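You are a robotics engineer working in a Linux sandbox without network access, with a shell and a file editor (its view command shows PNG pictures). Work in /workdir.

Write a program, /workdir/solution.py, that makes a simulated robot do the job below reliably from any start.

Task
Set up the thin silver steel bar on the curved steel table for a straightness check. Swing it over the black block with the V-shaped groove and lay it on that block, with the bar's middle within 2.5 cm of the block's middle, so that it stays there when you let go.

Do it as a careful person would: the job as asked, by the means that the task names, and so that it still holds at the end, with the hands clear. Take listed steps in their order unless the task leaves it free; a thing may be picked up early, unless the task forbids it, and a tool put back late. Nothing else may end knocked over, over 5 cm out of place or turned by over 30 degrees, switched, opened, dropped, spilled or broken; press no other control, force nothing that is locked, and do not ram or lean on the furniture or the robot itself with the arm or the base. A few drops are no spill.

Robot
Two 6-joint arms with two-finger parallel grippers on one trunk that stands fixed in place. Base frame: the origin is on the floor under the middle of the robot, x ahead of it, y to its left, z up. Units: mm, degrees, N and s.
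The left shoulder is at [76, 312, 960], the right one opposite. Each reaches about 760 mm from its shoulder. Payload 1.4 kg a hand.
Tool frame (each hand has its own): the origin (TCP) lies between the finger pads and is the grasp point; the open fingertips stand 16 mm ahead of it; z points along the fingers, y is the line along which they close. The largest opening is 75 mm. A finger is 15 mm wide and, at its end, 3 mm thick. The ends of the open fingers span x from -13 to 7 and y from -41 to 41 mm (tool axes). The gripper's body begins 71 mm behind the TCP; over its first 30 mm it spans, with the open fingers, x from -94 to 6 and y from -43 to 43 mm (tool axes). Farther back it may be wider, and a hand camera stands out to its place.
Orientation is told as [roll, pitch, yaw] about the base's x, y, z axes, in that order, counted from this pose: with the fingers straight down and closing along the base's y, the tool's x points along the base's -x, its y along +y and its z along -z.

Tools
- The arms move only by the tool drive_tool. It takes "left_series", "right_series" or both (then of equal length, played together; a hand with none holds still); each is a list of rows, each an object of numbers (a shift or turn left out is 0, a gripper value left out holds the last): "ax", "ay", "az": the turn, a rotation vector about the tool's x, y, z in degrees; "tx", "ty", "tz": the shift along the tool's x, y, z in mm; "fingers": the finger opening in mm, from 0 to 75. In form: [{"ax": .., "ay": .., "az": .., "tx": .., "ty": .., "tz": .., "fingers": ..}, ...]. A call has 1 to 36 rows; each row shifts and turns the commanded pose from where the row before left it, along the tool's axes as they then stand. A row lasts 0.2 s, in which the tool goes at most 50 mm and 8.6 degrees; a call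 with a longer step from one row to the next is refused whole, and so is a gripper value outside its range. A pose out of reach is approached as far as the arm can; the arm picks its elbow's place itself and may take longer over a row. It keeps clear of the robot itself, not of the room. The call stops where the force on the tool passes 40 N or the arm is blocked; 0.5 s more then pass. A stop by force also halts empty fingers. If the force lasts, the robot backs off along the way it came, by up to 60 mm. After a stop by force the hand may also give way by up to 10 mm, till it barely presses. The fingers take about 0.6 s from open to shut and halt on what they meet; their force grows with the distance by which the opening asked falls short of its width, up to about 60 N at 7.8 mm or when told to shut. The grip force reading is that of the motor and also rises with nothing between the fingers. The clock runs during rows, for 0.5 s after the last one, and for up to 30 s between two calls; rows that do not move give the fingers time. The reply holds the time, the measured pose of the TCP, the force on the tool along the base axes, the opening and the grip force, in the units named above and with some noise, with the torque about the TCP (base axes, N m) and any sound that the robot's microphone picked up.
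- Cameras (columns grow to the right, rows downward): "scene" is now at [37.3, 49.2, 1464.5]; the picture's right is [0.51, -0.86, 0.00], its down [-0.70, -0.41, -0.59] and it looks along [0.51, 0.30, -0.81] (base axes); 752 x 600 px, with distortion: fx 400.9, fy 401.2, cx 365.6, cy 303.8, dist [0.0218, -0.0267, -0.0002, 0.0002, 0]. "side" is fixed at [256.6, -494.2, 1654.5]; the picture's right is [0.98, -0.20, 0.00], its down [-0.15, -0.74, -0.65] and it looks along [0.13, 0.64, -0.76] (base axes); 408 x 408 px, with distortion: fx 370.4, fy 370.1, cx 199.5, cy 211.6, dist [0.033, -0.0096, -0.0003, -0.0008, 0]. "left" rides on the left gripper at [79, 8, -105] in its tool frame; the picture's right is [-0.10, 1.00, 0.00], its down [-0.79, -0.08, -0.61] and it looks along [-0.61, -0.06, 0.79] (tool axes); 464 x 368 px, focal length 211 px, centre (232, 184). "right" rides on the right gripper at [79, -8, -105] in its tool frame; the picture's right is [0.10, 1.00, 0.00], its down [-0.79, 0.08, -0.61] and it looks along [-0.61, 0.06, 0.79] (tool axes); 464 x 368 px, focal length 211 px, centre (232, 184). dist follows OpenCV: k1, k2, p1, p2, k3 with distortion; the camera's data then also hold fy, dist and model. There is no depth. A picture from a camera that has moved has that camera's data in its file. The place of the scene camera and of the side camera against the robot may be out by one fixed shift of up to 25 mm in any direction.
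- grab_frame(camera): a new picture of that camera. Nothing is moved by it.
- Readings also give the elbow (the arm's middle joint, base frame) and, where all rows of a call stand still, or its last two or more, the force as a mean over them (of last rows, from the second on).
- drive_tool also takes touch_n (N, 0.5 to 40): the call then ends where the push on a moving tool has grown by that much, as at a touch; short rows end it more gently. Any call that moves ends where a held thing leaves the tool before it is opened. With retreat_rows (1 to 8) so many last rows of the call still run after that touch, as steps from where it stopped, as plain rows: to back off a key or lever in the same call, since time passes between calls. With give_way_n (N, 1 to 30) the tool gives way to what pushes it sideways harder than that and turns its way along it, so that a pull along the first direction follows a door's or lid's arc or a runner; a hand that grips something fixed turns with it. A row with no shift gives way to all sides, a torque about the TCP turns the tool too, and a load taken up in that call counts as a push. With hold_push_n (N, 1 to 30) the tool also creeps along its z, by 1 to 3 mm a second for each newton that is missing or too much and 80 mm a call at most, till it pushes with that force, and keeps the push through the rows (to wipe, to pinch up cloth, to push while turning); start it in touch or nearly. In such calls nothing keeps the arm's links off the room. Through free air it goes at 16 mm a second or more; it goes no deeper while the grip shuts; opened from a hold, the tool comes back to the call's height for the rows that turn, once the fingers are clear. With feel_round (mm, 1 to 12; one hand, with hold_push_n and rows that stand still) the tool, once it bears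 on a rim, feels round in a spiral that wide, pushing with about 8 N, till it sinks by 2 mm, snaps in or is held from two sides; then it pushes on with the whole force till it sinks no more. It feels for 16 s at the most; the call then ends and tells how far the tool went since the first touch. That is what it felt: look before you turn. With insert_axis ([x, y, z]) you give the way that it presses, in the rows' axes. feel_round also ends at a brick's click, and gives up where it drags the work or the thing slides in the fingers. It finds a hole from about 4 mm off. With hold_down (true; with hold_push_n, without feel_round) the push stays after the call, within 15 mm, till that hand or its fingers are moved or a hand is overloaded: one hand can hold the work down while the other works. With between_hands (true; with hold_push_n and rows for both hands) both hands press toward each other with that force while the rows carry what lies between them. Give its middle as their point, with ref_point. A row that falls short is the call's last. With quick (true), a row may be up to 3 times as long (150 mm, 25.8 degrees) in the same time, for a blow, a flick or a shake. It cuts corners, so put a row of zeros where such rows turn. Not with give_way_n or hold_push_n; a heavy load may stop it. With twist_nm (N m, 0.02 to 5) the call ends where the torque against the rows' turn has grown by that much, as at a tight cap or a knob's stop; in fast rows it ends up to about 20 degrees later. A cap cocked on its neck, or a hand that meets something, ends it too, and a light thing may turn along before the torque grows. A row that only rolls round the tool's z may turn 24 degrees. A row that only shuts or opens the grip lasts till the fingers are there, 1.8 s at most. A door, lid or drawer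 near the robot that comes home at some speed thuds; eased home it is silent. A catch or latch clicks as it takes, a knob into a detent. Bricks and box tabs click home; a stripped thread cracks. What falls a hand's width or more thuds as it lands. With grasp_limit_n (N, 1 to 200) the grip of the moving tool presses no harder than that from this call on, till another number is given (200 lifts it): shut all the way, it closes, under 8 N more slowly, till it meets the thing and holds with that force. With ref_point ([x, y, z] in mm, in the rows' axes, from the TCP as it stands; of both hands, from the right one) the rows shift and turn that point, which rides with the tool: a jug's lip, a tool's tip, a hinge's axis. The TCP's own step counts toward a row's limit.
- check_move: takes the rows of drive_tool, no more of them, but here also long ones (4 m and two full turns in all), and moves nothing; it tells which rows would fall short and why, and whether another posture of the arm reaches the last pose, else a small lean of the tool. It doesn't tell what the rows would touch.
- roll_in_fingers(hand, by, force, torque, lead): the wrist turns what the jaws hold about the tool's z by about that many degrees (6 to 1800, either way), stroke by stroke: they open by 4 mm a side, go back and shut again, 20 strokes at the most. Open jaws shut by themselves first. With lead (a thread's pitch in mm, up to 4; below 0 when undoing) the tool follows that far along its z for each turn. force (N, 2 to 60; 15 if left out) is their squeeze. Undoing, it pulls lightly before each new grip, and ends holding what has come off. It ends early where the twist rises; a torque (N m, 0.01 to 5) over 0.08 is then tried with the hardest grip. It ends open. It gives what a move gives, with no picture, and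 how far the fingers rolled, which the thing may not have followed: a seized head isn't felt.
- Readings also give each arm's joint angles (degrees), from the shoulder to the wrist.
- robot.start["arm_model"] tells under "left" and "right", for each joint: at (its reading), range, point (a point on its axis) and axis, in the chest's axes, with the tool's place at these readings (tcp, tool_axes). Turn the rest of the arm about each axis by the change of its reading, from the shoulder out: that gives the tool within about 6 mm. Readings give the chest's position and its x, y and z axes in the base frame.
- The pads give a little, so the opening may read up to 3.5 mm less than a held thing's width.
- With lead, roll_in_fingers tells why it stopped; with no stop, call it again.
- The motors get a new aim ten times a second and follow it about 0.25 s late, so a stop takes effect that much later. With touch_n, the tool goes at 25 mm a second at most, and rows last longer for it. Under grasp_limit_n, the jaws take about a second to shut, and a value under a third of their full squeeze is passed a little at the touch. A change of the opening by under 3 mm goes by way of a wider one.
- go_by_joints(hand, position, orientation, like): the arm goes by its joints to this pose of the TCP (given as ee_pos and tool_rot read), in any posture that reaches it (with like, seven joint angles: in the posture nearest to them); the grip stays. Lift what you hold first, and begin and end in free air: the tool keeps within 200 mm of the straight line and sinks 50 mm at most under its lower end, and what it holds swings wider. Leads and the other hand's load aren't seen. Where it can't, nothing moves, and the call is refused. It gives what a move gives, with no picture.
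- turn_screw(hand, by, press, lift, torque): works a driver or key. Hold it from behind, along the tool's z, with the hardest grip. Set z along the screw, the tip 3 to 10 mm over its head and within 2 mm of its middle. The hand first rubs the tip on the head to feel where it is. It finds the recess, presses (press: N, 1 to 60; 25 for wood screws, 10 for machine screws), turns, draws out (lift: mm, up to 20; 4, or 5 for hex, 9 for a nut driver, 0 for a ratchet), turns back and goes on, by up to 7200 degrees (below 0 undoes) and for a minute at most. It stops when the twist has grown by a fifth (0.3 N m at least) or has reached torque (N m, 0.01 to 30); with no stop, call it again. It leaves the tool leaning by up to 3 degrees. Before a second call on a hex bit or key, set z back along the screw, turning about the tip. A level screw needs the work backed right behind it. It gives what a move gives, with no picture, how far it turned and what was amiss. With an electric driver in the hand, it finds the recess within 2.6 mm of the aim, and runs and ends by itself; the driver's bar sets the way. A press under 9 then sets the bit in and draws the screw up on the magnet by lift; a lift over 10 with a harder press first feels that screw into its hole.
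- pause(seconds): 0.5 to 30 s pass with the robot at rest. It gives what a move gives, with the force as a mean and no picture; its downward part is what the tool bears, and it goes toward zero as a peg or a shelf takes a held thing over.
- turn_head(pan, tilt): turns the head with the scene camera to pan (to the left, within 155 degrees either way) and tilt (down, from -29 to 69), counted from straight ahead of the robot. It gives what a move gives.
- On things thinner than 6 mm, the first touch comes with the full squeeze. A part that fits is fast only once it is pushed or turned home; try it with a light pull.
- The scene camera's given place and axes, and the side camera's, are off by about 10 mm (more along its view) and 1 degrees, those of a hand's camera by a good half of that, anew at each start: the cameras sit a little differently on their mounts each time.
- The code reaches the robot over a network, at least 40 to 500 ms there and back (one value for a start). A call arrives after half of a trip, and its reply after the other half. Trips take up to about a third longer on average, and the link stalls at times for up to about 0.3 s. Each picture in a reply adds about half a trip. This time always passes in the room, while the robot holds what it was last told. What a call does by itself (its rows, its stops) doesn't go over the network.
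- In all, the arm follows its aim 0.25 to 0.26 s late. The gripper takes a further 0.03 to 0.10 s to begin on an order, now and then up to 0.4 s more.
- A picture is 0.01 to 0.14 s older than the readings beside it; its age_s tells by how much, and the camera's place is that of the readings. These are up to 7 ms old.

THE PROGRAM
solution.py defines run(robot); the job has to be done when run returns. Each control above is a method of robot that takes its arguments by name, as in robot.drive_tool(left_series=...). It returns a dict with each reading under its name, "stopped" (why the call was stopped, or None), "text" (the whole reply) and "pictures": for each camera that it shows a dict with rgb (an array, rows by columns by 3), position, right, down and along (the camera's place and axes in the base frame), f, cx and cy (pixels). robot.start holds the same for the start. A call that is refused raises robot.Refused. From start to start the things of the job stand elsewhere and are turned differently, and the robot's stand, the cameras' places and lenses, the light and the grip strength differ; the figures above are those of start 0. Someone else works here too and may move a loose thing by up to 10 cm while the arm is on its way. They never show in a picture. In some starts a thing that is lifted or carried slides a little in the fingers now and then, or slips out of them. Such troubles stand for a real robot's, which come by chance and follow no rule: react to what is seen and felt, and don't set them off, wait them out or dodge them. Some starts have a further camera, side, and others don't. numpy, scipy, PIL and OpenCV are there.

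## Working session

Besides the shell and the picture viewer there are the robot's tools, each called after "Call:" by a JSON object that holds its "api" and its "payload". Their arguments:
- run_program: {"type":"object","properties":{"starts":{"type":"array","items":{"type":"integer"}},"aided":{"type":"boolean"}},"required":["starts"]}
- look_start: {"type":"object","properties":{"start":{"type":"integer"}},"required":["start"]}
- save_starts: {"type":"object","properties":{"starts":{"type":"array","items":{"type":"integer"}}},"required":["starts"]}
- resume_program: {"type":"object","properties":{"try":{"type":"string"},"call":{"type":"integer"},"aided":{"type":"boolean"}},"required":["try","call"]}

Start 0 reads:
t: 0.0
left_ee_pos: [237.1, 463.3, 1034.5]
left_tool_rot: [0.5, 0.0, 0.3]
left_wrist_force: [0.7, -0.4, 0.0]
left_wrist_torque: [0.0, 0.03, 0.03]
left_finger_gap: 74.8
left_finger_force: 0.0
left_joint angles: [-36.2, 1.4, 0.0, 90.7, 87.5, 90.4, -35.9]
left_elbow: [80.6, 317.7, 1226.5]
right_ee_pos: [396.9, -297.8, 884.0]
right_tool_rot: [0.4, 0.1, 0.4]
right_wrist_force: [-0.1, -0.4, 0.4]
right_wrist_torque: [-0.02, -0.03, -0.01]
right_finger_gap: 74.9
right_finger_force: 0.2
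right_joint angles: [0.2, 26.8, 0.0, 93.3, 60.0, 89.6, -0.2]
right_elbow: [200.3, -301.4, 1198.2]
chest position: [0.1, -0.0, 960.0]
chest axes: [[1.0, 0.0, 0.0], [0.0, 1.0, 0.0], [0.0, 0.0, 1.0]]
head pan, tilt: [30.6, 54.0]
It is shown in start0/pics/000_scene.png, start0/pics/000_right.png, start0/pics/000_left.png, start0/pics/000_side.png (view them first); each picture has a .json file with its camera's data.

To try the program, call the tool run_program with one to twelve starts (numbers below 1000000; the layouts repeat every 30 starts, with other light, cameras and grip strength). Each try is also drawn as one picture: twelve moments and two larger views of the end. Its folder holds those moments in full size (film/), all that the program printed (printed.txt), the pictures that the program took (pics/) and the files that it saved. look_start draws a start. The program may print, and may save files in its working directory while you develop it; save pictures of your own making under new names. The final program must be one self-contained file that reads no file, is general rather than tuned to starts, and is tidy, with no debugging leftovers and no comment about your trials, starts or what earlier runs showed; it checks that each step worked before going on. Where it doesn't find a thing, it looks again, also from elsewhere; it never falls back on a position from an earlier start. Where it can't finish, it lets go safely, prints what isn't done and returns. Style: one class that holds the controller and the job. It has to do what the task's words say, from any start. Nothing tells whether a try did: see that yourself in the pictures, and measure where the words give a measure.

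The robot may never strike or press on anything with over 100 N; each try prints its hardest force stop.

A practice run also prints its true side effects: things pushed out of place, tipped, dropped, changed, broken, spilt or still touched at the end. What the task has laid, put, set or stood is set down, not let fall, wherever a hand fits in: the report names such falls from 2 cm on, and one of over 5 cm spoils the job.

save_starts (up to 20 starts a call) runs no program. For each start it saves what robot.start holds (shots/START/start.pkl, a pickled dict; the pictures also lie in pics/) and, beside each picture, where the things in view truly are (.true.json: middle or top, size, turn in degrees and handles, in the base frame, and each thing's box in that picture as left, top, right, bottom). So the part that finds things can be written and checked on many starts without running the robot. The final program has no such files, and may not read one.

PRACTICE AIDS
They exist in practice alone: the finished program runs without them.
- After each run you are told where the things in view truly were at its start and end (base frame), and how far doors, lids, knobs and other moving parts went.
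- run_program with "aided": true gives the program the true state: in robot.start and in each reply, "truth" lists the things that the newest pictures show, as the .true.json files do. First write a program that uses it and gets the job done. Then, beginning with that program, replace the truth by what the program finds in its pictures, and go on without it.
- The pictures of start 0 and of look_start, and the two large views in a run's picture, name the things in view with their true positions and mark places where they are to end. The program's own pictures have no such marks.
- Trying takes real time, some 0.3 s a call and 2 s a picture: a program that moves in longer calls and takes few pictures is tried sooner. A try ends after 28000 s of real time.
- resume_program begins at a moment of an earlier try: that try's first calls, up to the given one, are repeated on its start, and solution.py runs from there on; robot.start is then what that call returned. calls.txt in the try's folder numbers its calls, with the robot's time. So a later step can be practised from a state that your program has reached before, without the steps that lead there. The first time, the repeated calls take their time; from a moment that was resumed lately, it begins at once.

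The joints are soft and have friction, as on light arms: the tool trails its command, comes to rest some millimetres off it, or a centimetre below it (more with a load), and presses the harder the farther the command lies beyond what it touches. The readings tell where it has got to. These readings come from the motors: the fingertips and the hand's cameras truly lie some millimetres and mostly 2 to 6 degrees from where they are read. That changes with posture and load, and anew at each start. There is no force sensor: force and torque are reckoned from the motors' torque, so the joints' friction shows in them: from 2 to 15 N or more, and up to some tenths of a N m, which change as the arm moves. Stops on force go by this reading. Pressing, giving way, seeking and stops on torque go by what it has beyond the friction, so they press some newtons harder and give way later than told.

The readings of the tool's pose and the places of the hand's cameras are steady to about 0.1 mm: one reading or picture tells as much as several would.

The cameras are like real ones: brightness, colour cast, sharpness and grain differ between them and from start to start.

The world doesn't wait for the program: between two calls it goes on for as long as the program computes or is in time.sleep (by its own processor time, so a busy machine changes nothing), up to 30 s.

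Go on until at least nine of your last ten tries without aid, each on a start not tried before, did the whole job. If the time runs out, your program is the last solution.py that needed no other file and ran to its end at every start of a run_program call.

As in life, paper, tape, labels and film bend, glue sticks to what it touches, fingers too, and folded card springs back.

```bash
cd /workdir; ls -laR . | head -50; cat start0/pics/*.json; nproc; free -g; python3 -c "import cv2, scipy, numpy; print(cv2.__version__, scipy.__version__, numpy.__version__)"; pip list 2>/dev/null | head -60
```

```text
.:
total 16
drwxr-xr-x  4 agent agent 4096 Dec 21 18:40 .
drwxr-xr-x 22 root  root  4096 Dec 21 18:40 ..
drwxr-xr-x  2 agent agent 4096 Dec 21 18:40 pics
drwxr-xr-x  3 agent agent 4096 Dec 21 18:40 start0

./pics:
total 8
drwxr-xr-x 2 agent agent 4096 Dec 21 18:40 .
drwxr-xr-x 4 agent agent 4096 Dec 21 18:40 ..

./start0:
total 12
drwxr-xr-x 3 agent agent 4096 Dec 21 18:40 .
drwxr-xr-x 4 agent agent 4096 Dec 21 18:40 ..
drwxr-xr-x 2 agent agent 4096 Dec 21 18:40 pics

./start0/pics:
total 1192
drwxr-xr-x 2 agent agent   4096 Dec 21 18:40 .
drwxr-xr-x 3 agent agent   4096 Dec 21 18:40 ..
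-rw-r--r-- 1 agent agent    197 Jan  1  1970 000_left.json
-rw-r--r-- 1 agent agent 209650 Jan  1  1970 000_left.png
-rw-r--r-- 1 agent agent    194 Jan  1  1970 000_right.json
-rw-r--r-- 1 agent agent 218597 Jan  1  1970 000_right.png
-rw-r--r-- 1 agent agent    271 Jan  1  1970 000_scene.json
-rw-r--r-- 1 agent agent 556380 Jan  1  1970 000_scene.png
-rw-r--r-- 1 agent agent    275 Jan  1  1970 000_side.json
-rw-r--r-- 1 agent agent 202587 Jan  1  1970 000_side.png
{"position": [158.3, 469.4, 1140.1], "right": [0.0926, 0.9957, 0.0087], "down": [0.7867, -0.0785, 0.6122], "along": [0.6103, -0.0498, -0.7906], "f": 211.1, "cx": 232.0, "cy": 184.0, "age_s": 0.044}{"position": [317.7, -306.3, 989.3], "right": [-0.104, 0.9945, 0.0063], "down": [0.7878, 0.0785, 0.611], "along": [0.6072, 0.0684, -0.7916], "f": 211.1, "cx": 232.0, "cy": 184.0, "age_s": 0.041}{"position": [37.3, 49.2, 1464.5], "right": [0.5085, -0.8611, 0.0], "down": [-0.6965, -0.4113, -0.588], "along": [0.5063, 0.299, -0.8089], "f": 400.9, "cx": 365.6, "cy": 303.8, "fy": 401.2, "dist": [0.0218, -0.0267, -0.0002, 0.0002, 0], "model": "radial", "age_s": 0.035}{"position": [256.6, -494.2, 1654.5], "right": [0.9796, -0.2012, 0.0], "down": [-0.1524, -0.742, -0.6528], "along": [0.1313, 0.6395, -0.7575], "f": 370.4, "cx": 199.5, "cy": 211.6, "fy": 370.1, "dist": [0.033, -0.0096, -0.0003, -0.0008, 0], "model": "radial", "age_s": 0.075}2
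               total        used        free      shared  buff/cache   available
Mem:               3           0           3           0           0           3
Swap:              0           0           0
4.12.0 1.16.1 2.3.5
```

View /workdir/start0/pics/000_scene.png

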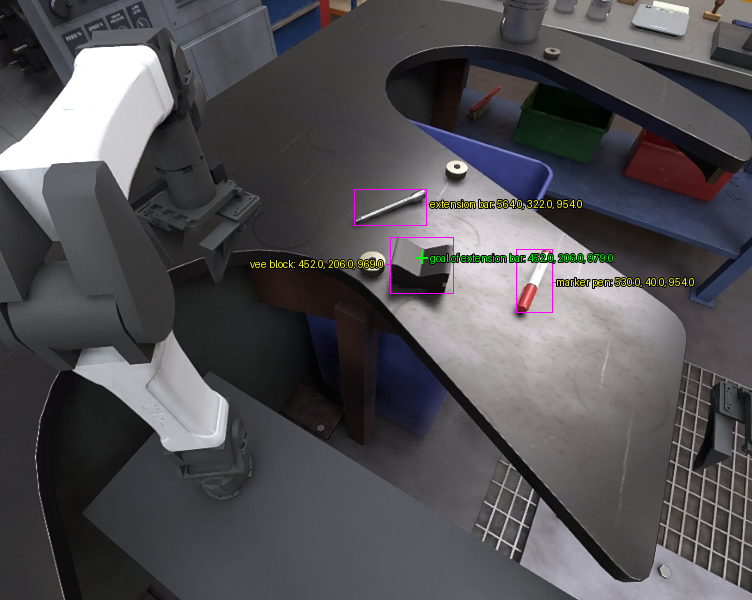

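View /workdir/start0/pics/000_right.png

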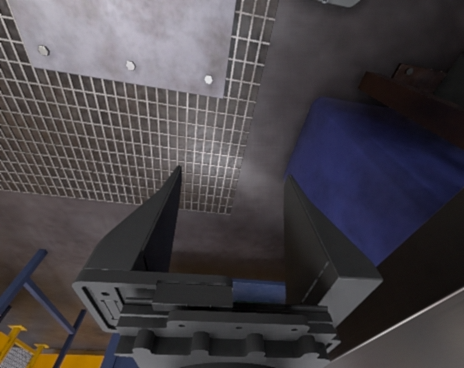

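View /workdir/start0/pics/000_left.png

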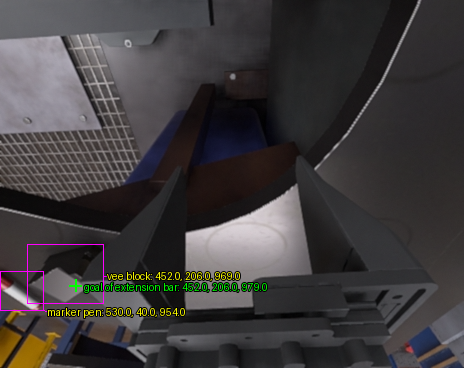

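View /workdir/start0/pics/000_side.png

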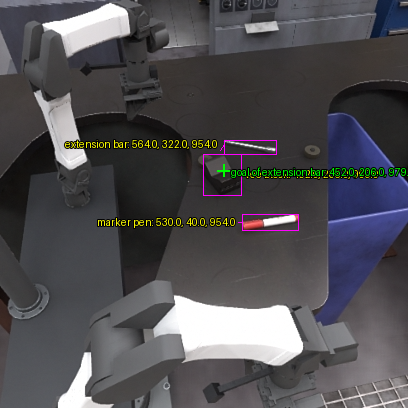

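Call:
{"api": "save_starts", "payload": {"starts": [0,1,2,3,4,5,6,7,8,9,10,11,12,13,14,15,16,17,18,19]}}

```text
shots/0: start.pkl, pics/000_scene.true.json, pics/000_right.true.json, pics/000_left.true.json, pics/000_side.true.json
shots/1: start.pkl, pics/000_scene.true.json, pics/000_right.true.json, pics/000_left.true.json, pics/000_side.true.json
shots/2: start.pkl, pics/000_scene.true.json, pics/000_right.true.json, pics/000_left.true.json, pics/000_side.true.json
shots/3: start.pkl, pics/000_scene.true.json, pics/000_right.true.json, pics/000_left.true.json, pics/000_side.true.json
shots/4: start.pkl, pics/000_scene.true.json, pics/000_right.true.json, pics/000_left.true.json, pics/000_side.true.json
shots/5: start.pkl, pics/000_scene.true.json, pics/000_right.true.json, pics/000_left.true.json, pics/000_side.true.json
shots/6: start.pkl, pics/000_scene.true.json, pics/000_right.true.json, pics/000_left.true.json, pics/000_side.true.json
shots/7: start.pkl, pics/000_scene.true.json, pics/000_right.true.json, pics/000_left.true.json, pics/000_side.true.json
shots/8: start.pkl, pics/000_scene.true.json, pics/000_right.true.json, pics/000_left.true.json, pics/000_side.true.json
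shots/9: start.pkl, pics/000_scene.true.json, pics/000_right.true.json, pics/000_left.true.json, pics/000_side.true.json
shots/10: start.pkl, pics/000_scene.true.json, pics/000_right.true.json, pics/000_left.true.json, pics/000_side.true.json
shots/11: start.pkl, pics/000_scene.true.json, pics/000_right.true.json, pics/000_left.true.json, pics/000_side.true.json
shots/12: start.pkl, pics/000_scene.true.json, pics/000_right.true.json, pics/000_left.true.json, pics/000_side.true.json
shots/13: start.pkl, pics/000_scene.true.json, pics/000_right.true.json, pics/000_left.true.json, pics/000_side.true.json
shots/14: start.pkl, pics/000_scene.true.json, pics/000_right.true.json, pics/000_left.true.json, pics/000_side.true.json
shots/15: start.pkl, pics/000_scene.true.json, pics/000_right.true.json, pics/000_left.true.json, pics/000_side.true.json
shots/16: start.pkl, pics/000_scene.true.json, pics/000_right.true.json, pics/000_left.true.json, pics/000_side.true.json
shots/17: start.pkl, pics/000_scene.true.json, pics/000_right.true.json, pics/000_left.true.json, pics/000_side.true.json
shots/18: start.pkl, pics/000_scene.true.json, pics/000_right.true.json, pics/000_left.true.json, pics/000_side.true.json
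shots/19: start.pkl, pics/000_scene.true.json, pics/000_right.true.json, pics/000_left.true.json, pics/000_side.true.json
```

```bash
cd /workdir; ls shots/0 shots/0/pics shots/1/pics; cat shots/0/pics/*.true.json; python3 -c "
import pickle,numpy as np
s=pickle.load(open('shots/0/start.pkl','rb'))
for k,v in s.items():
    if k=='pictures':
        for c,p in v.items(): print(c,{a:(b.shape if hasattr(b,'shape') and a=='rgb' else b) for a,b in p.items()})
    else: print(k,repr(v))
"
```

```text
shots/0:
pics
start.pkl

shots/0/pics:
000_left.json
000_left.png
000_left.true.json
000_right.json
000_right.png
000_right.true.json
000_scene.json
000_scene.png
000_scene.true.json
000_side.json
000_side.png
000_side.true.json

shots/1/pics:
000_left.json
000_left.png
000_left.true.json
000_right.json
000_right.png
000_right.true.json
000_scene.json
000_scene.png
000_scene.true.json
000_side.json
000_side.png
000_side.true.json
{"time_s": 0.0, "things": [{"name": "extension bar", "centre": [564.0, 322.0, 954.0], "size": [150.0, 18.0, 19.0], "yaw": 150.0, "tilt": 0, "foot_top_z": [945.0, 964.0]}, {"name": "vee block", "centre": [452.0, 206.0, 969.0], "size": [90.0, 60.0, 48.0], "yaw": -72.0, "tilt": 0, "foot_top_z": [945.0, 993.0], "box": [27, 244, 103, 303]}, {"name": "marker pen", "centre": [530.0, 40.0, 954.0], "size": [135.0, 20.0, 18.0], "yaw": -180.0, "tilt": 0, "foot_top_z": [945.0, 963.0], "box": [0, 271, 43, 310]}]}{"time_s": 0.0, "things": [{"name": "extension bar", "centre": [564.0, 322.0, 954.0], "size": [150.0, 18.0, 19.0], "yaw": 150.0, "tilt": 0, "foot_top_z": [945.0, 964.0]}, {"name": "vee block", "centre": [452.0, 206.0, 969.0], "size": [90.0, 60.0, 48.0], "yaw": -72.0, "tilt": 0, "foot_top_z": [945.0, 993.0]}, {"name": "marker pen", "centre": [530.0, 40.0, 954.0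], "size": [135.0, 20.0, 18.0], "yaw": -180.0, "tilt": 0, "foot_top_z": [945.0, 963.0]}]}{"time_s": 0.0, "things": [{"name": "extension bar", "centre": [564.0, 322.0, 954.0], "size": [150.0, 18.0, 19.0], "yaw": 150.0, "tilt": 0, "foot_top_z": [945.0, 964.0], "box": [354, 189, 426, 225]}, {"name": "vee block", "centre": [452.0, 206.0, 969.0], "size": [90.0, 60.0, 48.0], "yaw": -72.0, "tilt": 0, "foot_top_z": [945.0, 993.0], "box": [390, 237, 453, 293]}, {"name": "marker pen", "centre": [530.0, 40.0, 954.0], "size": [135.0, 20.0, 18.0], "yaw": -180.0, "tilt": 0, "foot_top_z": [945.0, 963.0], "box": [516, 249, 552, 312]}]}{"time_s": 0.0, "things": [{"name": "extension bar", "centre": [564.0, 322.0, 954.0], "size": [150.0, 18.0, 19.0], "yaw": 150.0, "tilt": 0, "foot_top_z": [945.0, 964.0], "box": [224, 140, 276, 154]}, {"name": "vee block", "centre": [452.0, 206.0, 969.0], "size": [90.0, 60.0, 48.0], "yaw": -72.0, "tilt": 0, "foot_top_z": [945.0, 993.0], "box": [203, 154, 241, 195]}, {"name": "marker pen", "centre": [530.0, 40.0, 954.0], "size": [135.0, 20.0, 18.0], "yaw": -180.0, "tilt": 0, "foot_top_z": [945.0, 963.0], "box": [242, 214, 298, 230]}]}stopped None
text 't: 0.0\nleft_ee_pos: [237.1, 463.3, 1034.5]\nleft_tool_rot: [0.5, 0.0, 0.3]\nleft_wrist_force: [0.7, -0.4, 0.0]\nleft_wrist_torque: [0.0, 0.03, 0.03]\nleft_finger_gap: 74.8\nleft_finger_force: 0.0\nleft_joint angles: [-36.2, 1.4, 0.0, 90.7, 87.5, 90.4, -35.9]\nleft_elbow: [80.6, 317.7, 1226.5]\nright_ee_pos: [396.9, -297.8, 884.0]\nright_tool_rot: [0.4, 0.1, 0.4]\nright_wrist_force: [-0.1, -0.4, 0.4]\nright_wrist_torque: [-0.02, -0.03, -0.01]\nright_finger_gap: 74.9\nright_finger_force: 0.2\nright_joint angles: [0.2, 26.8, 0.0, 93.3, 60.0, 89.6, -0.2]\nright_elbow: [200.3, -301.4, 1198.2]\nchest position: [0.1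, -0.0, 960.0]\nchest axes: [[1.0, 0.0, 0.0], [0.0, 1.0, 0.0], [0.0, 0.0, 1.0]]\nhead pan, tilt: [30.6, 54.0]'
t 0.0
left_ee_pos [237.1, 463.3, 1034.5]
left_tool_rot [0.5, 0.0, 0.3]
left_wrist_force [0.7, -0.4, 0.0]
left_wrist_torque [0.0, 0.03, 0.03]
left_finger_gap 74.8
left_finger_force 0.0
left_joint angles [-36.2, 1.4, 0.0, 90.7, 87.5, 90.4, -35.9]
left_elbow [80.6, 317.7, 1226.5]
right_ee_pos [396.9, -297.8, 884.0]
right_tool_rot [0.4, 0.1, 0.4]
right_wrist_force [-0.1, -0.4, 0.4]
right_wrist_torque [-0.02, -0.03, -0.01]
right_finger_gap 74.9
right_finger_force 0.2
right_joint angles [0.2, 26.8, 0.0, 93.3, 60.0, 89.6, -0.2]
right_elbow [200.3, -301.4, 1198.2]
chest position [0.1, -0.0, 960.0]
chest axes [[1.0, 0.0, 0.0], [0.0, 1.0, 0.0], [0.0, 0.0, 1.0]]
head pan, tilt [30.6, 54.0]
scene {'position': array([  37.3,   49.2, 1464.5]), 'right': array([ 0.5085, -0.8611,  0.    ]), 'down': array([-0.6965, -0.4113, -0.588 ]), 'along': array([ 0.5063,  0.299 , -0.8089]), 'f': 400.9, 'cx': 365.6, 'cy': 303.8, 'fy': 401.2, 'dist': array([ 0.0218, -0.0267, -0.0002,  0.0002,  0.    ]), 'model': 'radial', 'age_s': 0.035, 'rgb': (600, 752, 3)}
right {'position': array([ 317.7, -306.3,  989.3]), 'right': array([-0.104 ,  0.9945,  0.0063]), 'down': array([0.7878, 0.0785, 0.611 ]), 'along': array([ 0.6072,  0.0684, -0.7916]), 'f': 211.1, 'cx': 232.0, 'cy': 184.0, 'age_s': 0.041, 'rgb': (368, 464, 3)}
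left {'position': array([ 158.3,  469.4, 1140.1]), 'right': array([0.0926, 0.9957, 0.0087]), 'down': array([ 0.7867, -0.0785,  0.6122]), 'along': array([ 0.6103, -0.0498, -0.7906]), 'f': 211.1, 'cx': 232.0, 'cy': 184.0, 'age_s': 0.044, 'rgb': (368, 464, 3)}
side {'position': array([ 256.6, -494.2, 1654.5]), 'right': array([ 0.9796, -0.2012,  0.    ]), 'down': array([-0.1524, -0.742 , -0.6528]), 'along': array([ 0.1313,  0.6395, -0.7575]), 'f': 370.4, 'cx': 199.5, 'cy': 211.6, 'fy': 370.1, 'dist': array([ 0.033 , -0.0096, -0.0003, -0.0008,  0.    ]), 'model': 'radial', 'age_s': 0.075, 'rgb': (408, 408, 3)}
arm_model {'left': {'at': [-36.2, 1.37, 0.0, 90.74, 87.54, 90.39, -35.92], 'range': [[-148.0, 173.0], [-88.0, 118.0], [0.0, 0.0], [2.0, 175.0], [-88.0, 88.0], [2.0, 178.0], [-118.0, 118.0]], 'point': [[60.0, 300.0, -40.9], [76.2, 311.8, 0.0], [76.2, 311.8, 0.0], [81.3, 315.5, 263.9], [280.6, 461.4, 314.8], [312.8, 485.1, 241.1], [281.0, 462.0, 205.5]], 'axis': [[0.0, 0.0, -1.0], [-0.5906, 0.8069, 0.0], [0.0, 0.0, 0.0], [-0.5906, 0.8069, 0.0], [-0.5906, 0.8069, 0.0], [0.8069, 0.5906, 0.0059], [-0.0007, -0.009, 1.0]], 'slides': [False, False, False, False, False, False, False], 'tcp': [237.1, 463.0, 74.5], 'tool_axes': [[-1.0, -0.005, -0.0008], [-0.005, 0.9999, 0.009], [0.0007, 0.009, -1.0]]}, 'right': {'at': [0.21, 26.84, 0.0, 93.32, 59.96, 89.63, -0.19], 'range': [[-148.0, 173.0], [-88.0, 118.0], [0.0, 0.0], [2.0, 175.0], [-88.0, 88.0], [2.0, 178.0], [-118.0, 118.0]], 'point': [[60.0, -300.0, -40.9], [80.0, -299.9, 0.0], [80.0, -299.9, 0.0], [199.2, -299.5, 235.6], [441.2, -298.6, 164.3], [480.5, -298.4, 90.3], [441.0, -298.4, 55.0]], 'axis': [[0.0, 0.0, 1.0], [-0.0037, 1.0, 0.0], [0.0, 0.0, 0.0], [-0.0037, 1.0, 0.0], [-0.0037, 1.0, 0.0], [-1.0, -0.0037, 0.0021], [-0.0021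, 0.0065, -1.0]], 'slides': [False, False, False, False, False, False, False], 'tcp': [396.7, -297.8, -75.9], 'tool_axes': [[-1.0, -0.0069, 0.0021], [-0.0069, 1.0, 0.0065], [-0.0021, 0.0065, -1.0]]}}
```

```bash
cd /workdir; python3 -c "
import pickle,numpy as np,json,glob
for i in range(20):
    s=pickle.load(open(f'shots/{i}/start.pkl','rb'))
    print(i,list(s['pictures']),s['left_ee_pos'],s['left_tool_rot'],s['right_ee_pos'],s['right_tool_rot'],s['chest position'],s['head pan, tilt'],s['pictures']['scene']['position'])
    t=json.load(open(f'shots/{i}/pics/000_scene.true.json'))
    print('    ',t)
"
```

```text
0 ['scene', 'right', 'left', 'side'] [237.1, 463.3, 1034.5] [0.5, 0.0, 0.3] [396.9, -297.8, 884.0] [0.4, 0.1, 0.4] [0.1, -0.0, 960.0] [30.6, 54.0] [  37.3   49.2 1464.5]
     {'time_s': 0.0, 'things': [{'name': 'extension bar', 'centre': [564.0, 322.0, 954.0], 'size': [150.0, 18.0, 19.0], 'yaw': 150.0, 'tilt': 0, 'foot_top_z': [945.0, 964.0], 'box': [354, 189, 426, 225]}, {'name': 'vee block', 'centre': [452.0, 206.0, 969.0], 'size': [90.0, 60.0, 48.0], 'yaw': -72.0, 'tilt': 0, 'foot_top_z': [945.0, 993.0], 'box': [390, 237, 453, 293]}, {'name': 'marker pen', 'centre': [530.0, 40.0, 954.0], 'size': [135.0, 20.0, 18.0], 'yaw': -180.0, 'tilt': 0, 'foot_top_z': [945.0, 963.0], 'box': [516, 249, 552, 312]}]}
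1 ['scene', 'right', 'left', 'side'] [235.1, 461.0, 1034.2] [-0.1, 0.5, 0.3] [398.7, -299.2, 884.4] [0.4, -0.4, 0.3] [-0.1, -0.0, 960.0] [17.6, 47.7] [  55.1   32.1 1475.7]
     {'time_s': 0.0, 'things': [{'name': 'extension bar', 'centre': [476.0, 171.0, 954.0], 'size': [150.0, 18.0, 19.0], 'yaw': 150.0, 'tilt': 0, 'foot_top_z': [945.0, 964.0], 'box': [335, 291, 398, 341]}, {'name': 'vee block', 'centre': [621.0, 105.0, 969.0], 'size': [90.0, 60.0, 48.0], 'yaw': -101.0, 'tilt': 0, 'foot_top_z': [945.0, 993.0], 'box': [392, 242, 447, 290]}, {'name': 'marker pen', 'centre': [530.0, -113.0, 954.0], 'size': [135.0, 20.0, 18.0], 'yaw': -180.0, 'tilt': 0, 'foot_top_z': [945.0, 963.0], 'box': [521, 298, 535, 361]}]}
2 ['scene', 'right', 'left', 'side'] [238.2, 461.3, 1034.4] [-0.1, -0.4, 0.2] [396.4, -302.1, 884.4] [-0.2, 0.1, 0.1] [0.1, 0.2, 960.0] [5.7, 49.0] [  57.7   10.3 1473.3]
     {'time_s': 0.0, 'things': [{'name': 'extension bar', 'centre': [578.0, 291.0, 954.0], 'size': [150.0, 18.0, 19.0], 'yaw': 150.0, 'tilt': 0, 'foot_top_z': [945.0, 964.0], 'box': [216, 249, 279, 300]}, {'name': 'vee block', 'centre': [598.0, 137.0, 969.0], 'size': [90.0, 60.0, 48.0], 'yaw': 104.0, 'tilt': 0, 'foot_top_z': [945.0, 993.0], 'box': [304, 245, 354, 289]}, {'name': 'marker pen', 'centre': [480.0, 12.0, 954.0], 'size': [135.0, 20.0, 18.0], 'yaw': -180.0, 'tilt': 0, 'foot_top_z': [945.0, 963.0], 'box': [381, 294, 398, 362]}]}
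3 ['scene', 'right', 'left', 'side'] [236.9, 462.6, 1034.5] [0.5, 0.0, 0.3] [397.2, -303.0, 884.5] [-0.4, -0.1, 0.0] [-0.0, -0.0, 960.0] [5.2, 49.8] [  56.6    9.3 1471.7]
     {'time_s': 0.0, 'things': [{'name': 'extension bar', 'centre': [611.0, 315.0, 954.0], 'size': [150.0, 18.0, 19.0], 'yaw': 150.0, 'tilt': 0, 'foot_top_z': [945.0, 964.0], 'box': [216, 225, 275, 271]}, {'name': 'vee block', 'centre': [470.0, 116.0, 969.0], 'size': [90.0, 60.0, 48.0], 'yaw': -169.0, 'tilt': 0, 'foot_top_z': [945.0, 993.0], 'box': [310, 273, 347, 331]}, {'name': 'marker pen', 'centre': [530.0, -136.0, 954.0], 'size': [135.0, 20.0, 18.0], 'yaw': -180.0, 'tilt': 0, 'foot_top_z': [945.0, 963.0], 'box': [463, 265, 478, 325]}]}
4 ['scene', 'right', 'left', 'side'] [237.7, 463.1, 1034.2] [0.4, -0.2, 0.2] [397.8, -298.2, 882.9] [0.3, -0.2, 0.4] [0.0, -0.0, 960.1] [11.9, 36.3] [  71.1   24.5 1498.1]
     {'time_s': 0.0, 'things': [{'name': 'extension bar', 'centre': [528.0, 184.0, 954.0], 'size': [150.0, 18.0, 19.0], 'yaw': 150.0, 'tilt': 0, 'foot_top_z': [945.0, 964.0], 'box': [304, 349, 362, 397]}, {'name': 'vee block', 'centre': [535.0, 66.0, 969.0], 'size': [90.0, 60.0, 48.0], 'yaw': 116.0, 'tilt': 0, 'foot_top_z': [945.0, 993.0], 'box': [366, 351, 420, 397]}, {'name': 'marker pen', 'centre': [480.0, -155.0, 954.0], 'size': [135.0, 20.0, 18.0], 'yaw': -180.0, 'tilt': 0, 'foot_top_z': [945.0, 963.0], 'box': [503, 390, 523, 460]}]}
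5 ['scene', 'right', 'left', 'side'] [236.0, 462.7, 1034.5] [0.5, 0.2, 0.4] [393.2, -297.0, 884.5] [0.3, 0.9, 0.6] [-0.1, 0.1, 960.0] [19.7, 31.0] [  71.1   42.  1509.4]
     {'time_s': 0.0, 'things': [{'name': 'extension bar', 'centre': [606.0, 278.0, 954.0], 'size': [150.0, 18.0, 19.0], 'yaw': 150.0, 'tilt': 0, 'foot_top_z': [945.0, 964.0], 'box': [320, 364, 378, 403]}, {'name': 'vee block', 'centre': [615.0, 99.0, 969.0], 'size': [90.0, 60.0, 48.0], 'yaw': -105.0, 'tilt': 0, 'foot_top_z': [945.0, 993.0], 'box': [407, 370, 463, 424]}, {'name': 'marker pen', 'centre': [483.0, -20.0, 954.0], 'size': [135.0, 20.0, 18.0], 'yaw': -180.0, 'tilt': 0, 'foot_top_z': [945.0, 963.0], 'box': [483, 440, 500, 518]}]}
6 ['scene', 'right', 'left', 'side'] [238.2, 461.1, 1034.2] [-0.2, -0.5, 0.2] [396.8, -302.7, 884.1] [-0.4, 0.1, 0.1] [0.0, 0.1, 960.2] [14.8, 55.3] [  45.5   24.2 1462.3]
     {'time_s': 0.0, 'things': [{'name': 'extension bar', 'centre': [568.0, 215.0, 954.0], 'size': [150.0, 18.0, 19.0], 'yaw': 150.0, 'tilt': 0, 'foot_top_z': [945.0, 964.0], 'box': [312, 209, 369, 251]}, {'name': 'vee block', 'centre': [530.0, 94.0, 969.0], 'size': [90.0, 60.0, 48.0], 'yaw': -94.0, 'tilt': 0, 'foot_top_z': [945.0, 993.0], 'box': [367, 224, 423, 274]}, {'name': 'marker pen', 'centre': [480.0, -160.0, 954.0], 'size': [135.0, 20.0, 18.0], 'yaw': -180.0, 'tilt': 0, 'foot_top_z': [945.0, 963.0], 'box': [520, 271, 533, 335]}]}
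7 ['scene', 'right', 'left', 'side'] [236.8, 462.7, 1034.6] [0.4, 0.0, 0.2] [397.1, -299.7, 884.3] [0.3, 0.0, 0.2] [0.0, -0.0, 960.2] [26.6, 48.6] [  47.7   46.9 1474. ]
     {'time_s': 0.0, 'things': [{'name': 'extension bar', 'centre': [427.0, 201.0, 954.0], 'size': [150.0, 18.0, 19.0], 'yaw': 150.0, 'tilt': 0, 'foot_top_z': [945.0, 964.0], 'box': [343, 307, 419, 355]}, {'name': 'vee block', 'centre': [584.0, 155.0, 969.0], 'size': [90.0, 60.0, 48.0], 'yaw': 174.0, 'tilt': 0, 'foot_top_z': [945.0, 993.0], 'box': [412, 247, 465, 305]}, {'name': 'marker pen', 'centre': [480.0, -65.0, 954.0], 'size': [135.0, 20.0, 18.0], 'yaw': -180.0, 'tilt': 0, 'foot_top_z': [945.0, 963.0], 'box': [535, 333, 561, 406]}]}
8 ['scene', 'right', 'left', 'side'] [236.5, 463.3, 1034.7] [0.6, 0.1, 0.3] [397.9, -299.6, 884.1] [0.0, -0.2, 0.4] [0.1, -0.0, 959.8] [24.7, 50.4] [  46.8   42.8 1470.7]
     {'time_s': 0.0, 'things': [{'name': 'extension bar', 'centre': [418.0, 404.0, 954.0], 'size': [150.0, 18.0, 19.0], 'yaw': 150.0, 'tilt': 0, 'foot_top_z': [945.0, 964.0], 'box': [222, 257, 306, 303]}, {'name': 'vee block', 'centre': [529.0, 270.0, 969.0], 'size': [90.0, 60.0, 48.0], 'yaw': -177.0, 'tilt': 0, 'foot_top_z': [945.0, 993.0], 'box': [337, 227, 390, 288]}, {'name': 'marker pen', 'centre': [480.0, 138.0, 954.0], 'size': [135.0, 20.0, 18.0], 'yaw': -180.0, 'tilt': 0, 'foot_top_z': [945.0, 963.0], 'box': [404, 277, 444, 342]}]}
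9 ['scene', 'right', 'left', 'side'] [236.9, 463.2, 1034.7] [0.6, 0.0, 0.3] [396.6, -303.2, 884.6] [-0.4, 0.1, -0.1] [0.1, 0.0, 960.0] [43.7, 57.5] [  19.7   62.9 1458.7]
     {'time_s': 0.0, 'things': [{'name': 'extension bar', 'centre': [543.0, 336.0, 954.0], 'size': [150.0, 18.0, 19.0], 'yaw': 150.0, 'tilt': 0, 'foot_top_z': [945.0, 964.0], 'box': [409, 188, 483, 213]}, {'name': 'vee block', 'centre': [422.0, 221.0, 969.0], 'size': [90.0, 60.0, 48.0], 'yaw': 159.0, 'tilt': 0, 'foot_top_z': [945.0, 993.0], 'box': [425, 231, 495, 290]}, {'name': 'marker pen', 'centre': [516.0, -20.0, 954.0], 'size': [135.0, 20.0, 18.0], 'yaw': -180.0, 'tilt': 0, 'foot_top_z': [945.0, 963.0], 'box': [594, 286, 642, 346]}]}
10 ['scene', 'right', 'left', 'side'] [237.2, 463.3, 1034.4] [0.6, 0.0, 0.2] [397.3, -299.7, 884.1] [0.4, 0.0, 0.1] [0.0, 0.2, 960.1] [33.1, 52.9] [  36.5   53.8 1466.4]
     {'time_s': 0.0, 'things': [{'name': 'extension bar', 'centre': [417.0, 355.0, 954.0], 'size': [150.0, 18.0, 19.0], 'yaw': 150.0, 'tilt': 0, 'foot_top_z': [945.0, 964.0], 'box': [301, 245, 375, 279]}, {'name': 'vee block', 'centre': [414.0, 228.0, 969.0], 'size': [90.0, 60.0, 48.0], 'yaw': -2.0, 'tilt': 0, 'foot_top_z': [945.0, 993.0], 'box': [367, 254, 425, 318]}, {'name': 'marker pen', 'centre': [480.0, 97.0, 954.0], 'size': [135.0, 20.0, 18.0], 'yaw': -180.0, 'tilt': 0, 'foot_top_z': [945.0, 963.0], 'box': [457, 271, 496, 329]}]}
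11 ['scene', 'right', 'left', 'side'] [236.3, 458.4, 1034.7] [-0.7, -0.2, 0.3] [396.0, -300.4, 884.4] [0.5, 0.2, 0.0] [-0.1, 0.1, 960.0] [38.8, 51.7] [  32.1   62.8 1468.4]
     {'time_s': 0.0, 'things': [{'name': 'extension bar', 'centre': [565.0, 362.0, 954.0], 'size': [150.0, 18.0, 19.0], 'yaw': 150.0, 'tilt': 0, 'foot_top_z': [945.0, 964.0], 'box': [389, 214, 458, 240]}, {'name': 'vee block', 'centre': [481.0, 182.0, 969.0], 'size': [90.0, 60.0, 48.0], 'yaw': 72.0, 'tilt': 0, 'foot_top_z': [945.0, 993.0], 'box': [451, 256, 521, 321]}, {'name': 'marker pen', 'centre': [480.0, -93.0, 954.0], 'size': [135.0, 20.0, 18.0], 'yaw': -180.0, 'tilt': 0, 'foot_top_z': [945.0, 963.0], 'box': [632, 352, 671, 426]}]}
12 ['scene', 'right', 'left', 'side'] [237.4, 460.6, 1033.2] [-0.4, -0.1, 0.3] [393.6, -300.9, 884.2] [0.3, 0.9, 0.0] [-0.1, 0.0, 959.9] [12.9, 39.0] [  68.    26.2 1492.6]
     {'time_s': 0.0, 'things': [{'name': 'extension bar', 'centre': [548.0, 313.0, 954.0], 'size': [150.0, 18.0, 19.0], 'yaw': 150.0, 'tilt': 0, 'foot_top_z': [945.0, 964.0], 'box': [220, 314, 288, 360]}, {'name': 'vee block', 'centre': [464.0, 195.0, 969.0], 'size': [90.0, 60.0, 48.0], 'yaw': 72.0, 'tilt': 0, 'foot_top_z': [945.0, 993.0], 'box': [262, 344, 327, 405]}, {'name': 'marker pen', 'centre': [480.0, 33.0, 954.0], 'size': [135.0, 20.0, 18.0], 'yaw': -180.0, 'tilt': 0, 'foot_top_z': [945.0, 963.0], 'box': [376, 359, 400, 426]}]}
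13 ['scene', 'right', 'left', 'side'] [240.2, 466.2, 1033.7] [1.2, -0.6, 0.2] [397.5, -299.7, 884.4] [0.2, -0.1, 0.3] [0.0, 0.1, 959.9] [28.1, 36.5] [  59.4   56.4 1497.8]
     {'time_s': 0.0, 'things': [{'name': 'extension bar', 'centre': [569.0, 351.0, 954.0], 'size': [150.0, 18.0, 19.0], 'yaw': 150.0, 'tilt': 0, 'foot_top_z': [945.0, 964.0], 'box': [324, 313, 389, 344]}, {'name': 'vee block', 'centre': [504.0, 176.0, 969.0], 'size': [90.0, 60.0, 48.0], 'yaw': -43.0, 'tilt': 0, 'foot_top_z': [945.0, 993.0], 'box': [394, 349, 457, 402]}, {'name': 'marker pen', 'centre': [480.0, 87.0, 954.0], 'size': [135.0, 20.0, 18.0], 'yaw': -180.0, 'tilt': 0, 'foot_top_z': [945.0, 963.0], 'box': [449, 380, 484, 445]}]}
14 ['scene', 'right', 'left', 'side'] [253.8, 473.6, 1026.4] [1.9, -2.6, -0.1] [397.2, -301.0, 884.5] [-0.4, 0.0, 0.3] [-0.1, -0.0, 960.1] [35.0, 38.3] [  50.4   67.3 1494. ]
     {'time_s': 0.0, 'things': [{'name': 'extension bar', 'centre': [558.0, 382.0, 954.0], 'size': [150.0, 18.0, 19.0], 'yaw': 150.0, 'tilt': 0, 'foot_top_z': [945.0, 964.0], 'box': [362, 319, 427, 345]}, {'name': 'vee block', 'centre': [570.0, 151.0, 969.0], 'size': [90.0, 60.0, 48.0], 'yaw': 88.0, 'tilt': 0, 'foot_top_z': [945.0, 993.0], 'box': [472, 342, 537, 400]}, {'name': 'marker pen', 'centre': [425.0, -20.0, 954.0], 'size': [135.0, 20.0, 18.0], 'yaw': -180.0, 'tilt': 0, 'foot_top_z': [945.0, 963.0], 'box': [565, 453, 601, 540]}]}
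15 ['scene', 'right', 'left', 'side'] [238.0, 461.1, 1034.2] [-0.1, -0.4, 0.3] [396.2, -302.8, 884.3] [-0.5, 0.1, 0.1] [0.0, -0.1, 959.9] [22.0, 44.9] [  55.7   41.2 1480.8]
     {'time_s': 0.0, 'things': [{'name': 'extension bar', 'centre': [532.0, 252.0, 954.0], 'size': [150.0, 18.0, 19.0], 'yaw': 150.0, 'tilt': 0, 'foot_top_z': [945.0, 964.0], 'box': [333, 288, 392, 326]}, {'name': 'vee block', 'centre': [534.0, 105.0, 969.0], 'size': [90.0, 60.0, 48.0], 'yaw': 42.0, 'tilt': 0, 'foot_top_z': [945.0, 993.0], 'box': [409, 292, 459, 347]}, {'name': 'marker pen', 'centre': [480.0, -151.0, 954.0], 'size': [135.0, 20.0, 18.0], 'yaw': -180.0, 'tilt': 0, 'foot_top_z': [945.0, 963.0], 'box': [565, 354, 578, 423]}]}
16 ['scene', 'right', 'left', 'side'] [236.4, 462.5, 1034.4] [0.5, 0.1, 0.2] [397.6, -297.7, 884.0] [0.4, -0.1, 0.6] [-0.0, 0.0, 960.0] [25.2, 43.6] [  54.8   47.5 1483.4]
     {'time_s': 0.0, 'things': [{'name': 'extension bar', 'centre': [516.0, 479.0, 954.0], 'size': [150.0, 18.0, 19.0], 'yaw': 150.0, 'tilt': 0, 'foot_top_z': [945.0, 964.0], 'box': [227, 266, 301, 304]}, {'name': 'vee block', 'centre': [510.0, 172.0, 969.0], 'size': [90.0, 60.0, 48.0], 'yaw': 178.0, 'tilt': 0, 'foot_top_z': [945.0, 993.0], 'box': [386, 299, 441, 366]}, {'name': 'marker pen', 'centre': [480.0, 40.0, 954.0], 'size': [135.0, 20.0, 18.0], 'yaw': -180.0, 'tilt': 0, 'foot_top_z': [945.0, 963.0], 'box': [470, 344, 502, 416]}]}
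17 ['scene', 'right', 'left', 'side'] [238.6, 462.0, 1034.1] [0.1, -0.5, 0.3] [396.6, -299.8, 884.3] [-0.4, 0.1, 0.6] [-0.1, 0.1, 960.0] [25.4, 49.7] [  47.2   44.3 1471.9]
     {'time_s': 0.0, 'things': [{'name': 'extension bar', 'centre': [519.0, 399.0, 954.0], 'size': [150.0, 18.0, 19.0], 'yaw': 150.0, 'tilt': 0, 'foot_top_z': [945.0, 964.0], 'box': [271, 225, 345, 264]}, {'name': 'vee block', 'centre': [464.0, 86.0, 969.0], 'size': [90.0, 60.0, 48.0], 'yaw': -54.0, 'tilt': 0, 'foot_top_z': [945.0, 993.0], 'box': [428, 289, 502, 345]}, {'name': 'marker pen', 'centre': [549.0, -20.0, 954.0], 'size': [135.0, 20.0, 18.0], 'yaw': -180.0, 'tilt': 0, 'foot_top_z': [945.0, 963.0], 'box': [526, 277, 553, 342]}]}
18 ['scene', 'right', 'left', 'side'] [237.7, 462.9, 1034.2] [0.5, -0.2, 0.2] [398.1, -302.8, 884.3] [-0.5, -0.3, 0.0] [0.1, -0.1, 960.0] [20.6, 55.4] [  42.4   33.2 1462.1]
     {'time_s': 0.0, 'things': [{'name': 'extension bar', 'centre': [431.0, 284.0, 954.0], 'size': [150.0, 18.0, 19.0], 'yaw': 150.0, 'tilt': 0, 'foot_top_z': [945.0, 964.0], 'box': [274, 230, 347, 276]}, {'name': 'vee block', 'centre': [497.0, 112.0, 969.0], 'size': [90.0, 60.0, 48.0], 'yaw': 93.0, 'tilt': 0, 'foot_top_z': [945.0, 993.0], 'box': [385, 220, 445, 274]}, {'name': 'marker pen', 'centre': [480.0, -113.0, 954.0], 'size': [135.0, 20.0, 18.0], 'yaw': -180.0, 'tilt': 0, 'foot_top_z': [945.0, 963.0], 'box': [530, 264, 550, 331]}]}
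19 ['scene', 'right', 'left', 'side'] [238.6, 461.7, 1034.4] [0.1, -0.5, 0.2] [398.2, -299.4, 884.4] [-0.3, -0.3, 0.6] [-0.3, 0.0, 960.0] [25.5, 47.1] [  50.6   46.  1476.8]
     {'time_s': 0.0, 'things': [{'name': 'extension bar', 'centre': [478.0, 374.0, 954.0], 'size': [150.0, 18.0, 19.0], 'yaw': 150.0, 'tilt': 0, 'foot_top_z': [945.0, 964.0], 'box': [255, 267, 332, 309]}, {'name': 'vee block', 'centre': [488.0, 229.0, 969.0], 'size': [90.0, 60.0, 48.0], 'yaw': 82.0, 'tilt': 0, 'foot_top_z': [945.0, 993.0], 'box': [337, 274, 401, 334]}, {'name': 'marker pen', 'centre': [480.0, 125.0, 954.0], 'size': [135.0, 20.0, 18.0], 'yaw': -180.0, 'tilt': 0, 'foot_top_z': [945.0, 963.0], 'box': [404, 302, 443, 367]}]}
```

```bash
cd /workdir; mkdir -p dev; cat > dev/mont.py <<'E'
import pickle,numpy as np,json,cv2
def load(i): return pickle.load(open(f'/workdir/shots/{i}/start.pkl','rb'))
for part in range(2):
    tiles=[]
    for i in range(part*10,part*10+10):
        s=load(i); im=s['pictures']['scene']['rgb'][:,:,::-1].copy()
        cv2.putText(im,str(i),(10,40),0,1.4,(0,255,255),3)
        tiles.append(cv2.resize(im,(501,400),interpolation=cv2.INTER_AREA))
    tiles+= [np.zeros_like(tiles[0])]*2
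    cv2.imwrite(f'dev/m{part}.png',np.vstack([np.hstack(tiles[r*4:r*4+4]) for r in range(3)]))
tiles=[]
for i in range(20):
    s=load(i); im=s['pictures']['scene']['rgb'][:,:,::-1].copy()
    t=json.load(open(f'shots/{i}/pics/000_scene.true.json'))['things']
    b=np.array([x['box'] for x in t[:2]]); c=(b[:,:2].min(0)+b[:,2:].max(0))//2
    crop=cv2.getRectSubPix(im,(260,180),(float(c[0]),float(c[1])))
    crop=cv2.resize(crop,None,fx=1.9,fy=1.9,interpolation=cv2.INTER_CUBIC)
    cv2.putText(crop,str(i),(10,40),0,1.4,(0,255,255),3)
    tiles.append(crop)
cv2.imwrite('dev/m2.png',np.vstack([np.hstack(tiles[r*4:r*4+4]) for r in range(5)]))
E
python3 dev/mont.py
```

```text
(no output)
```

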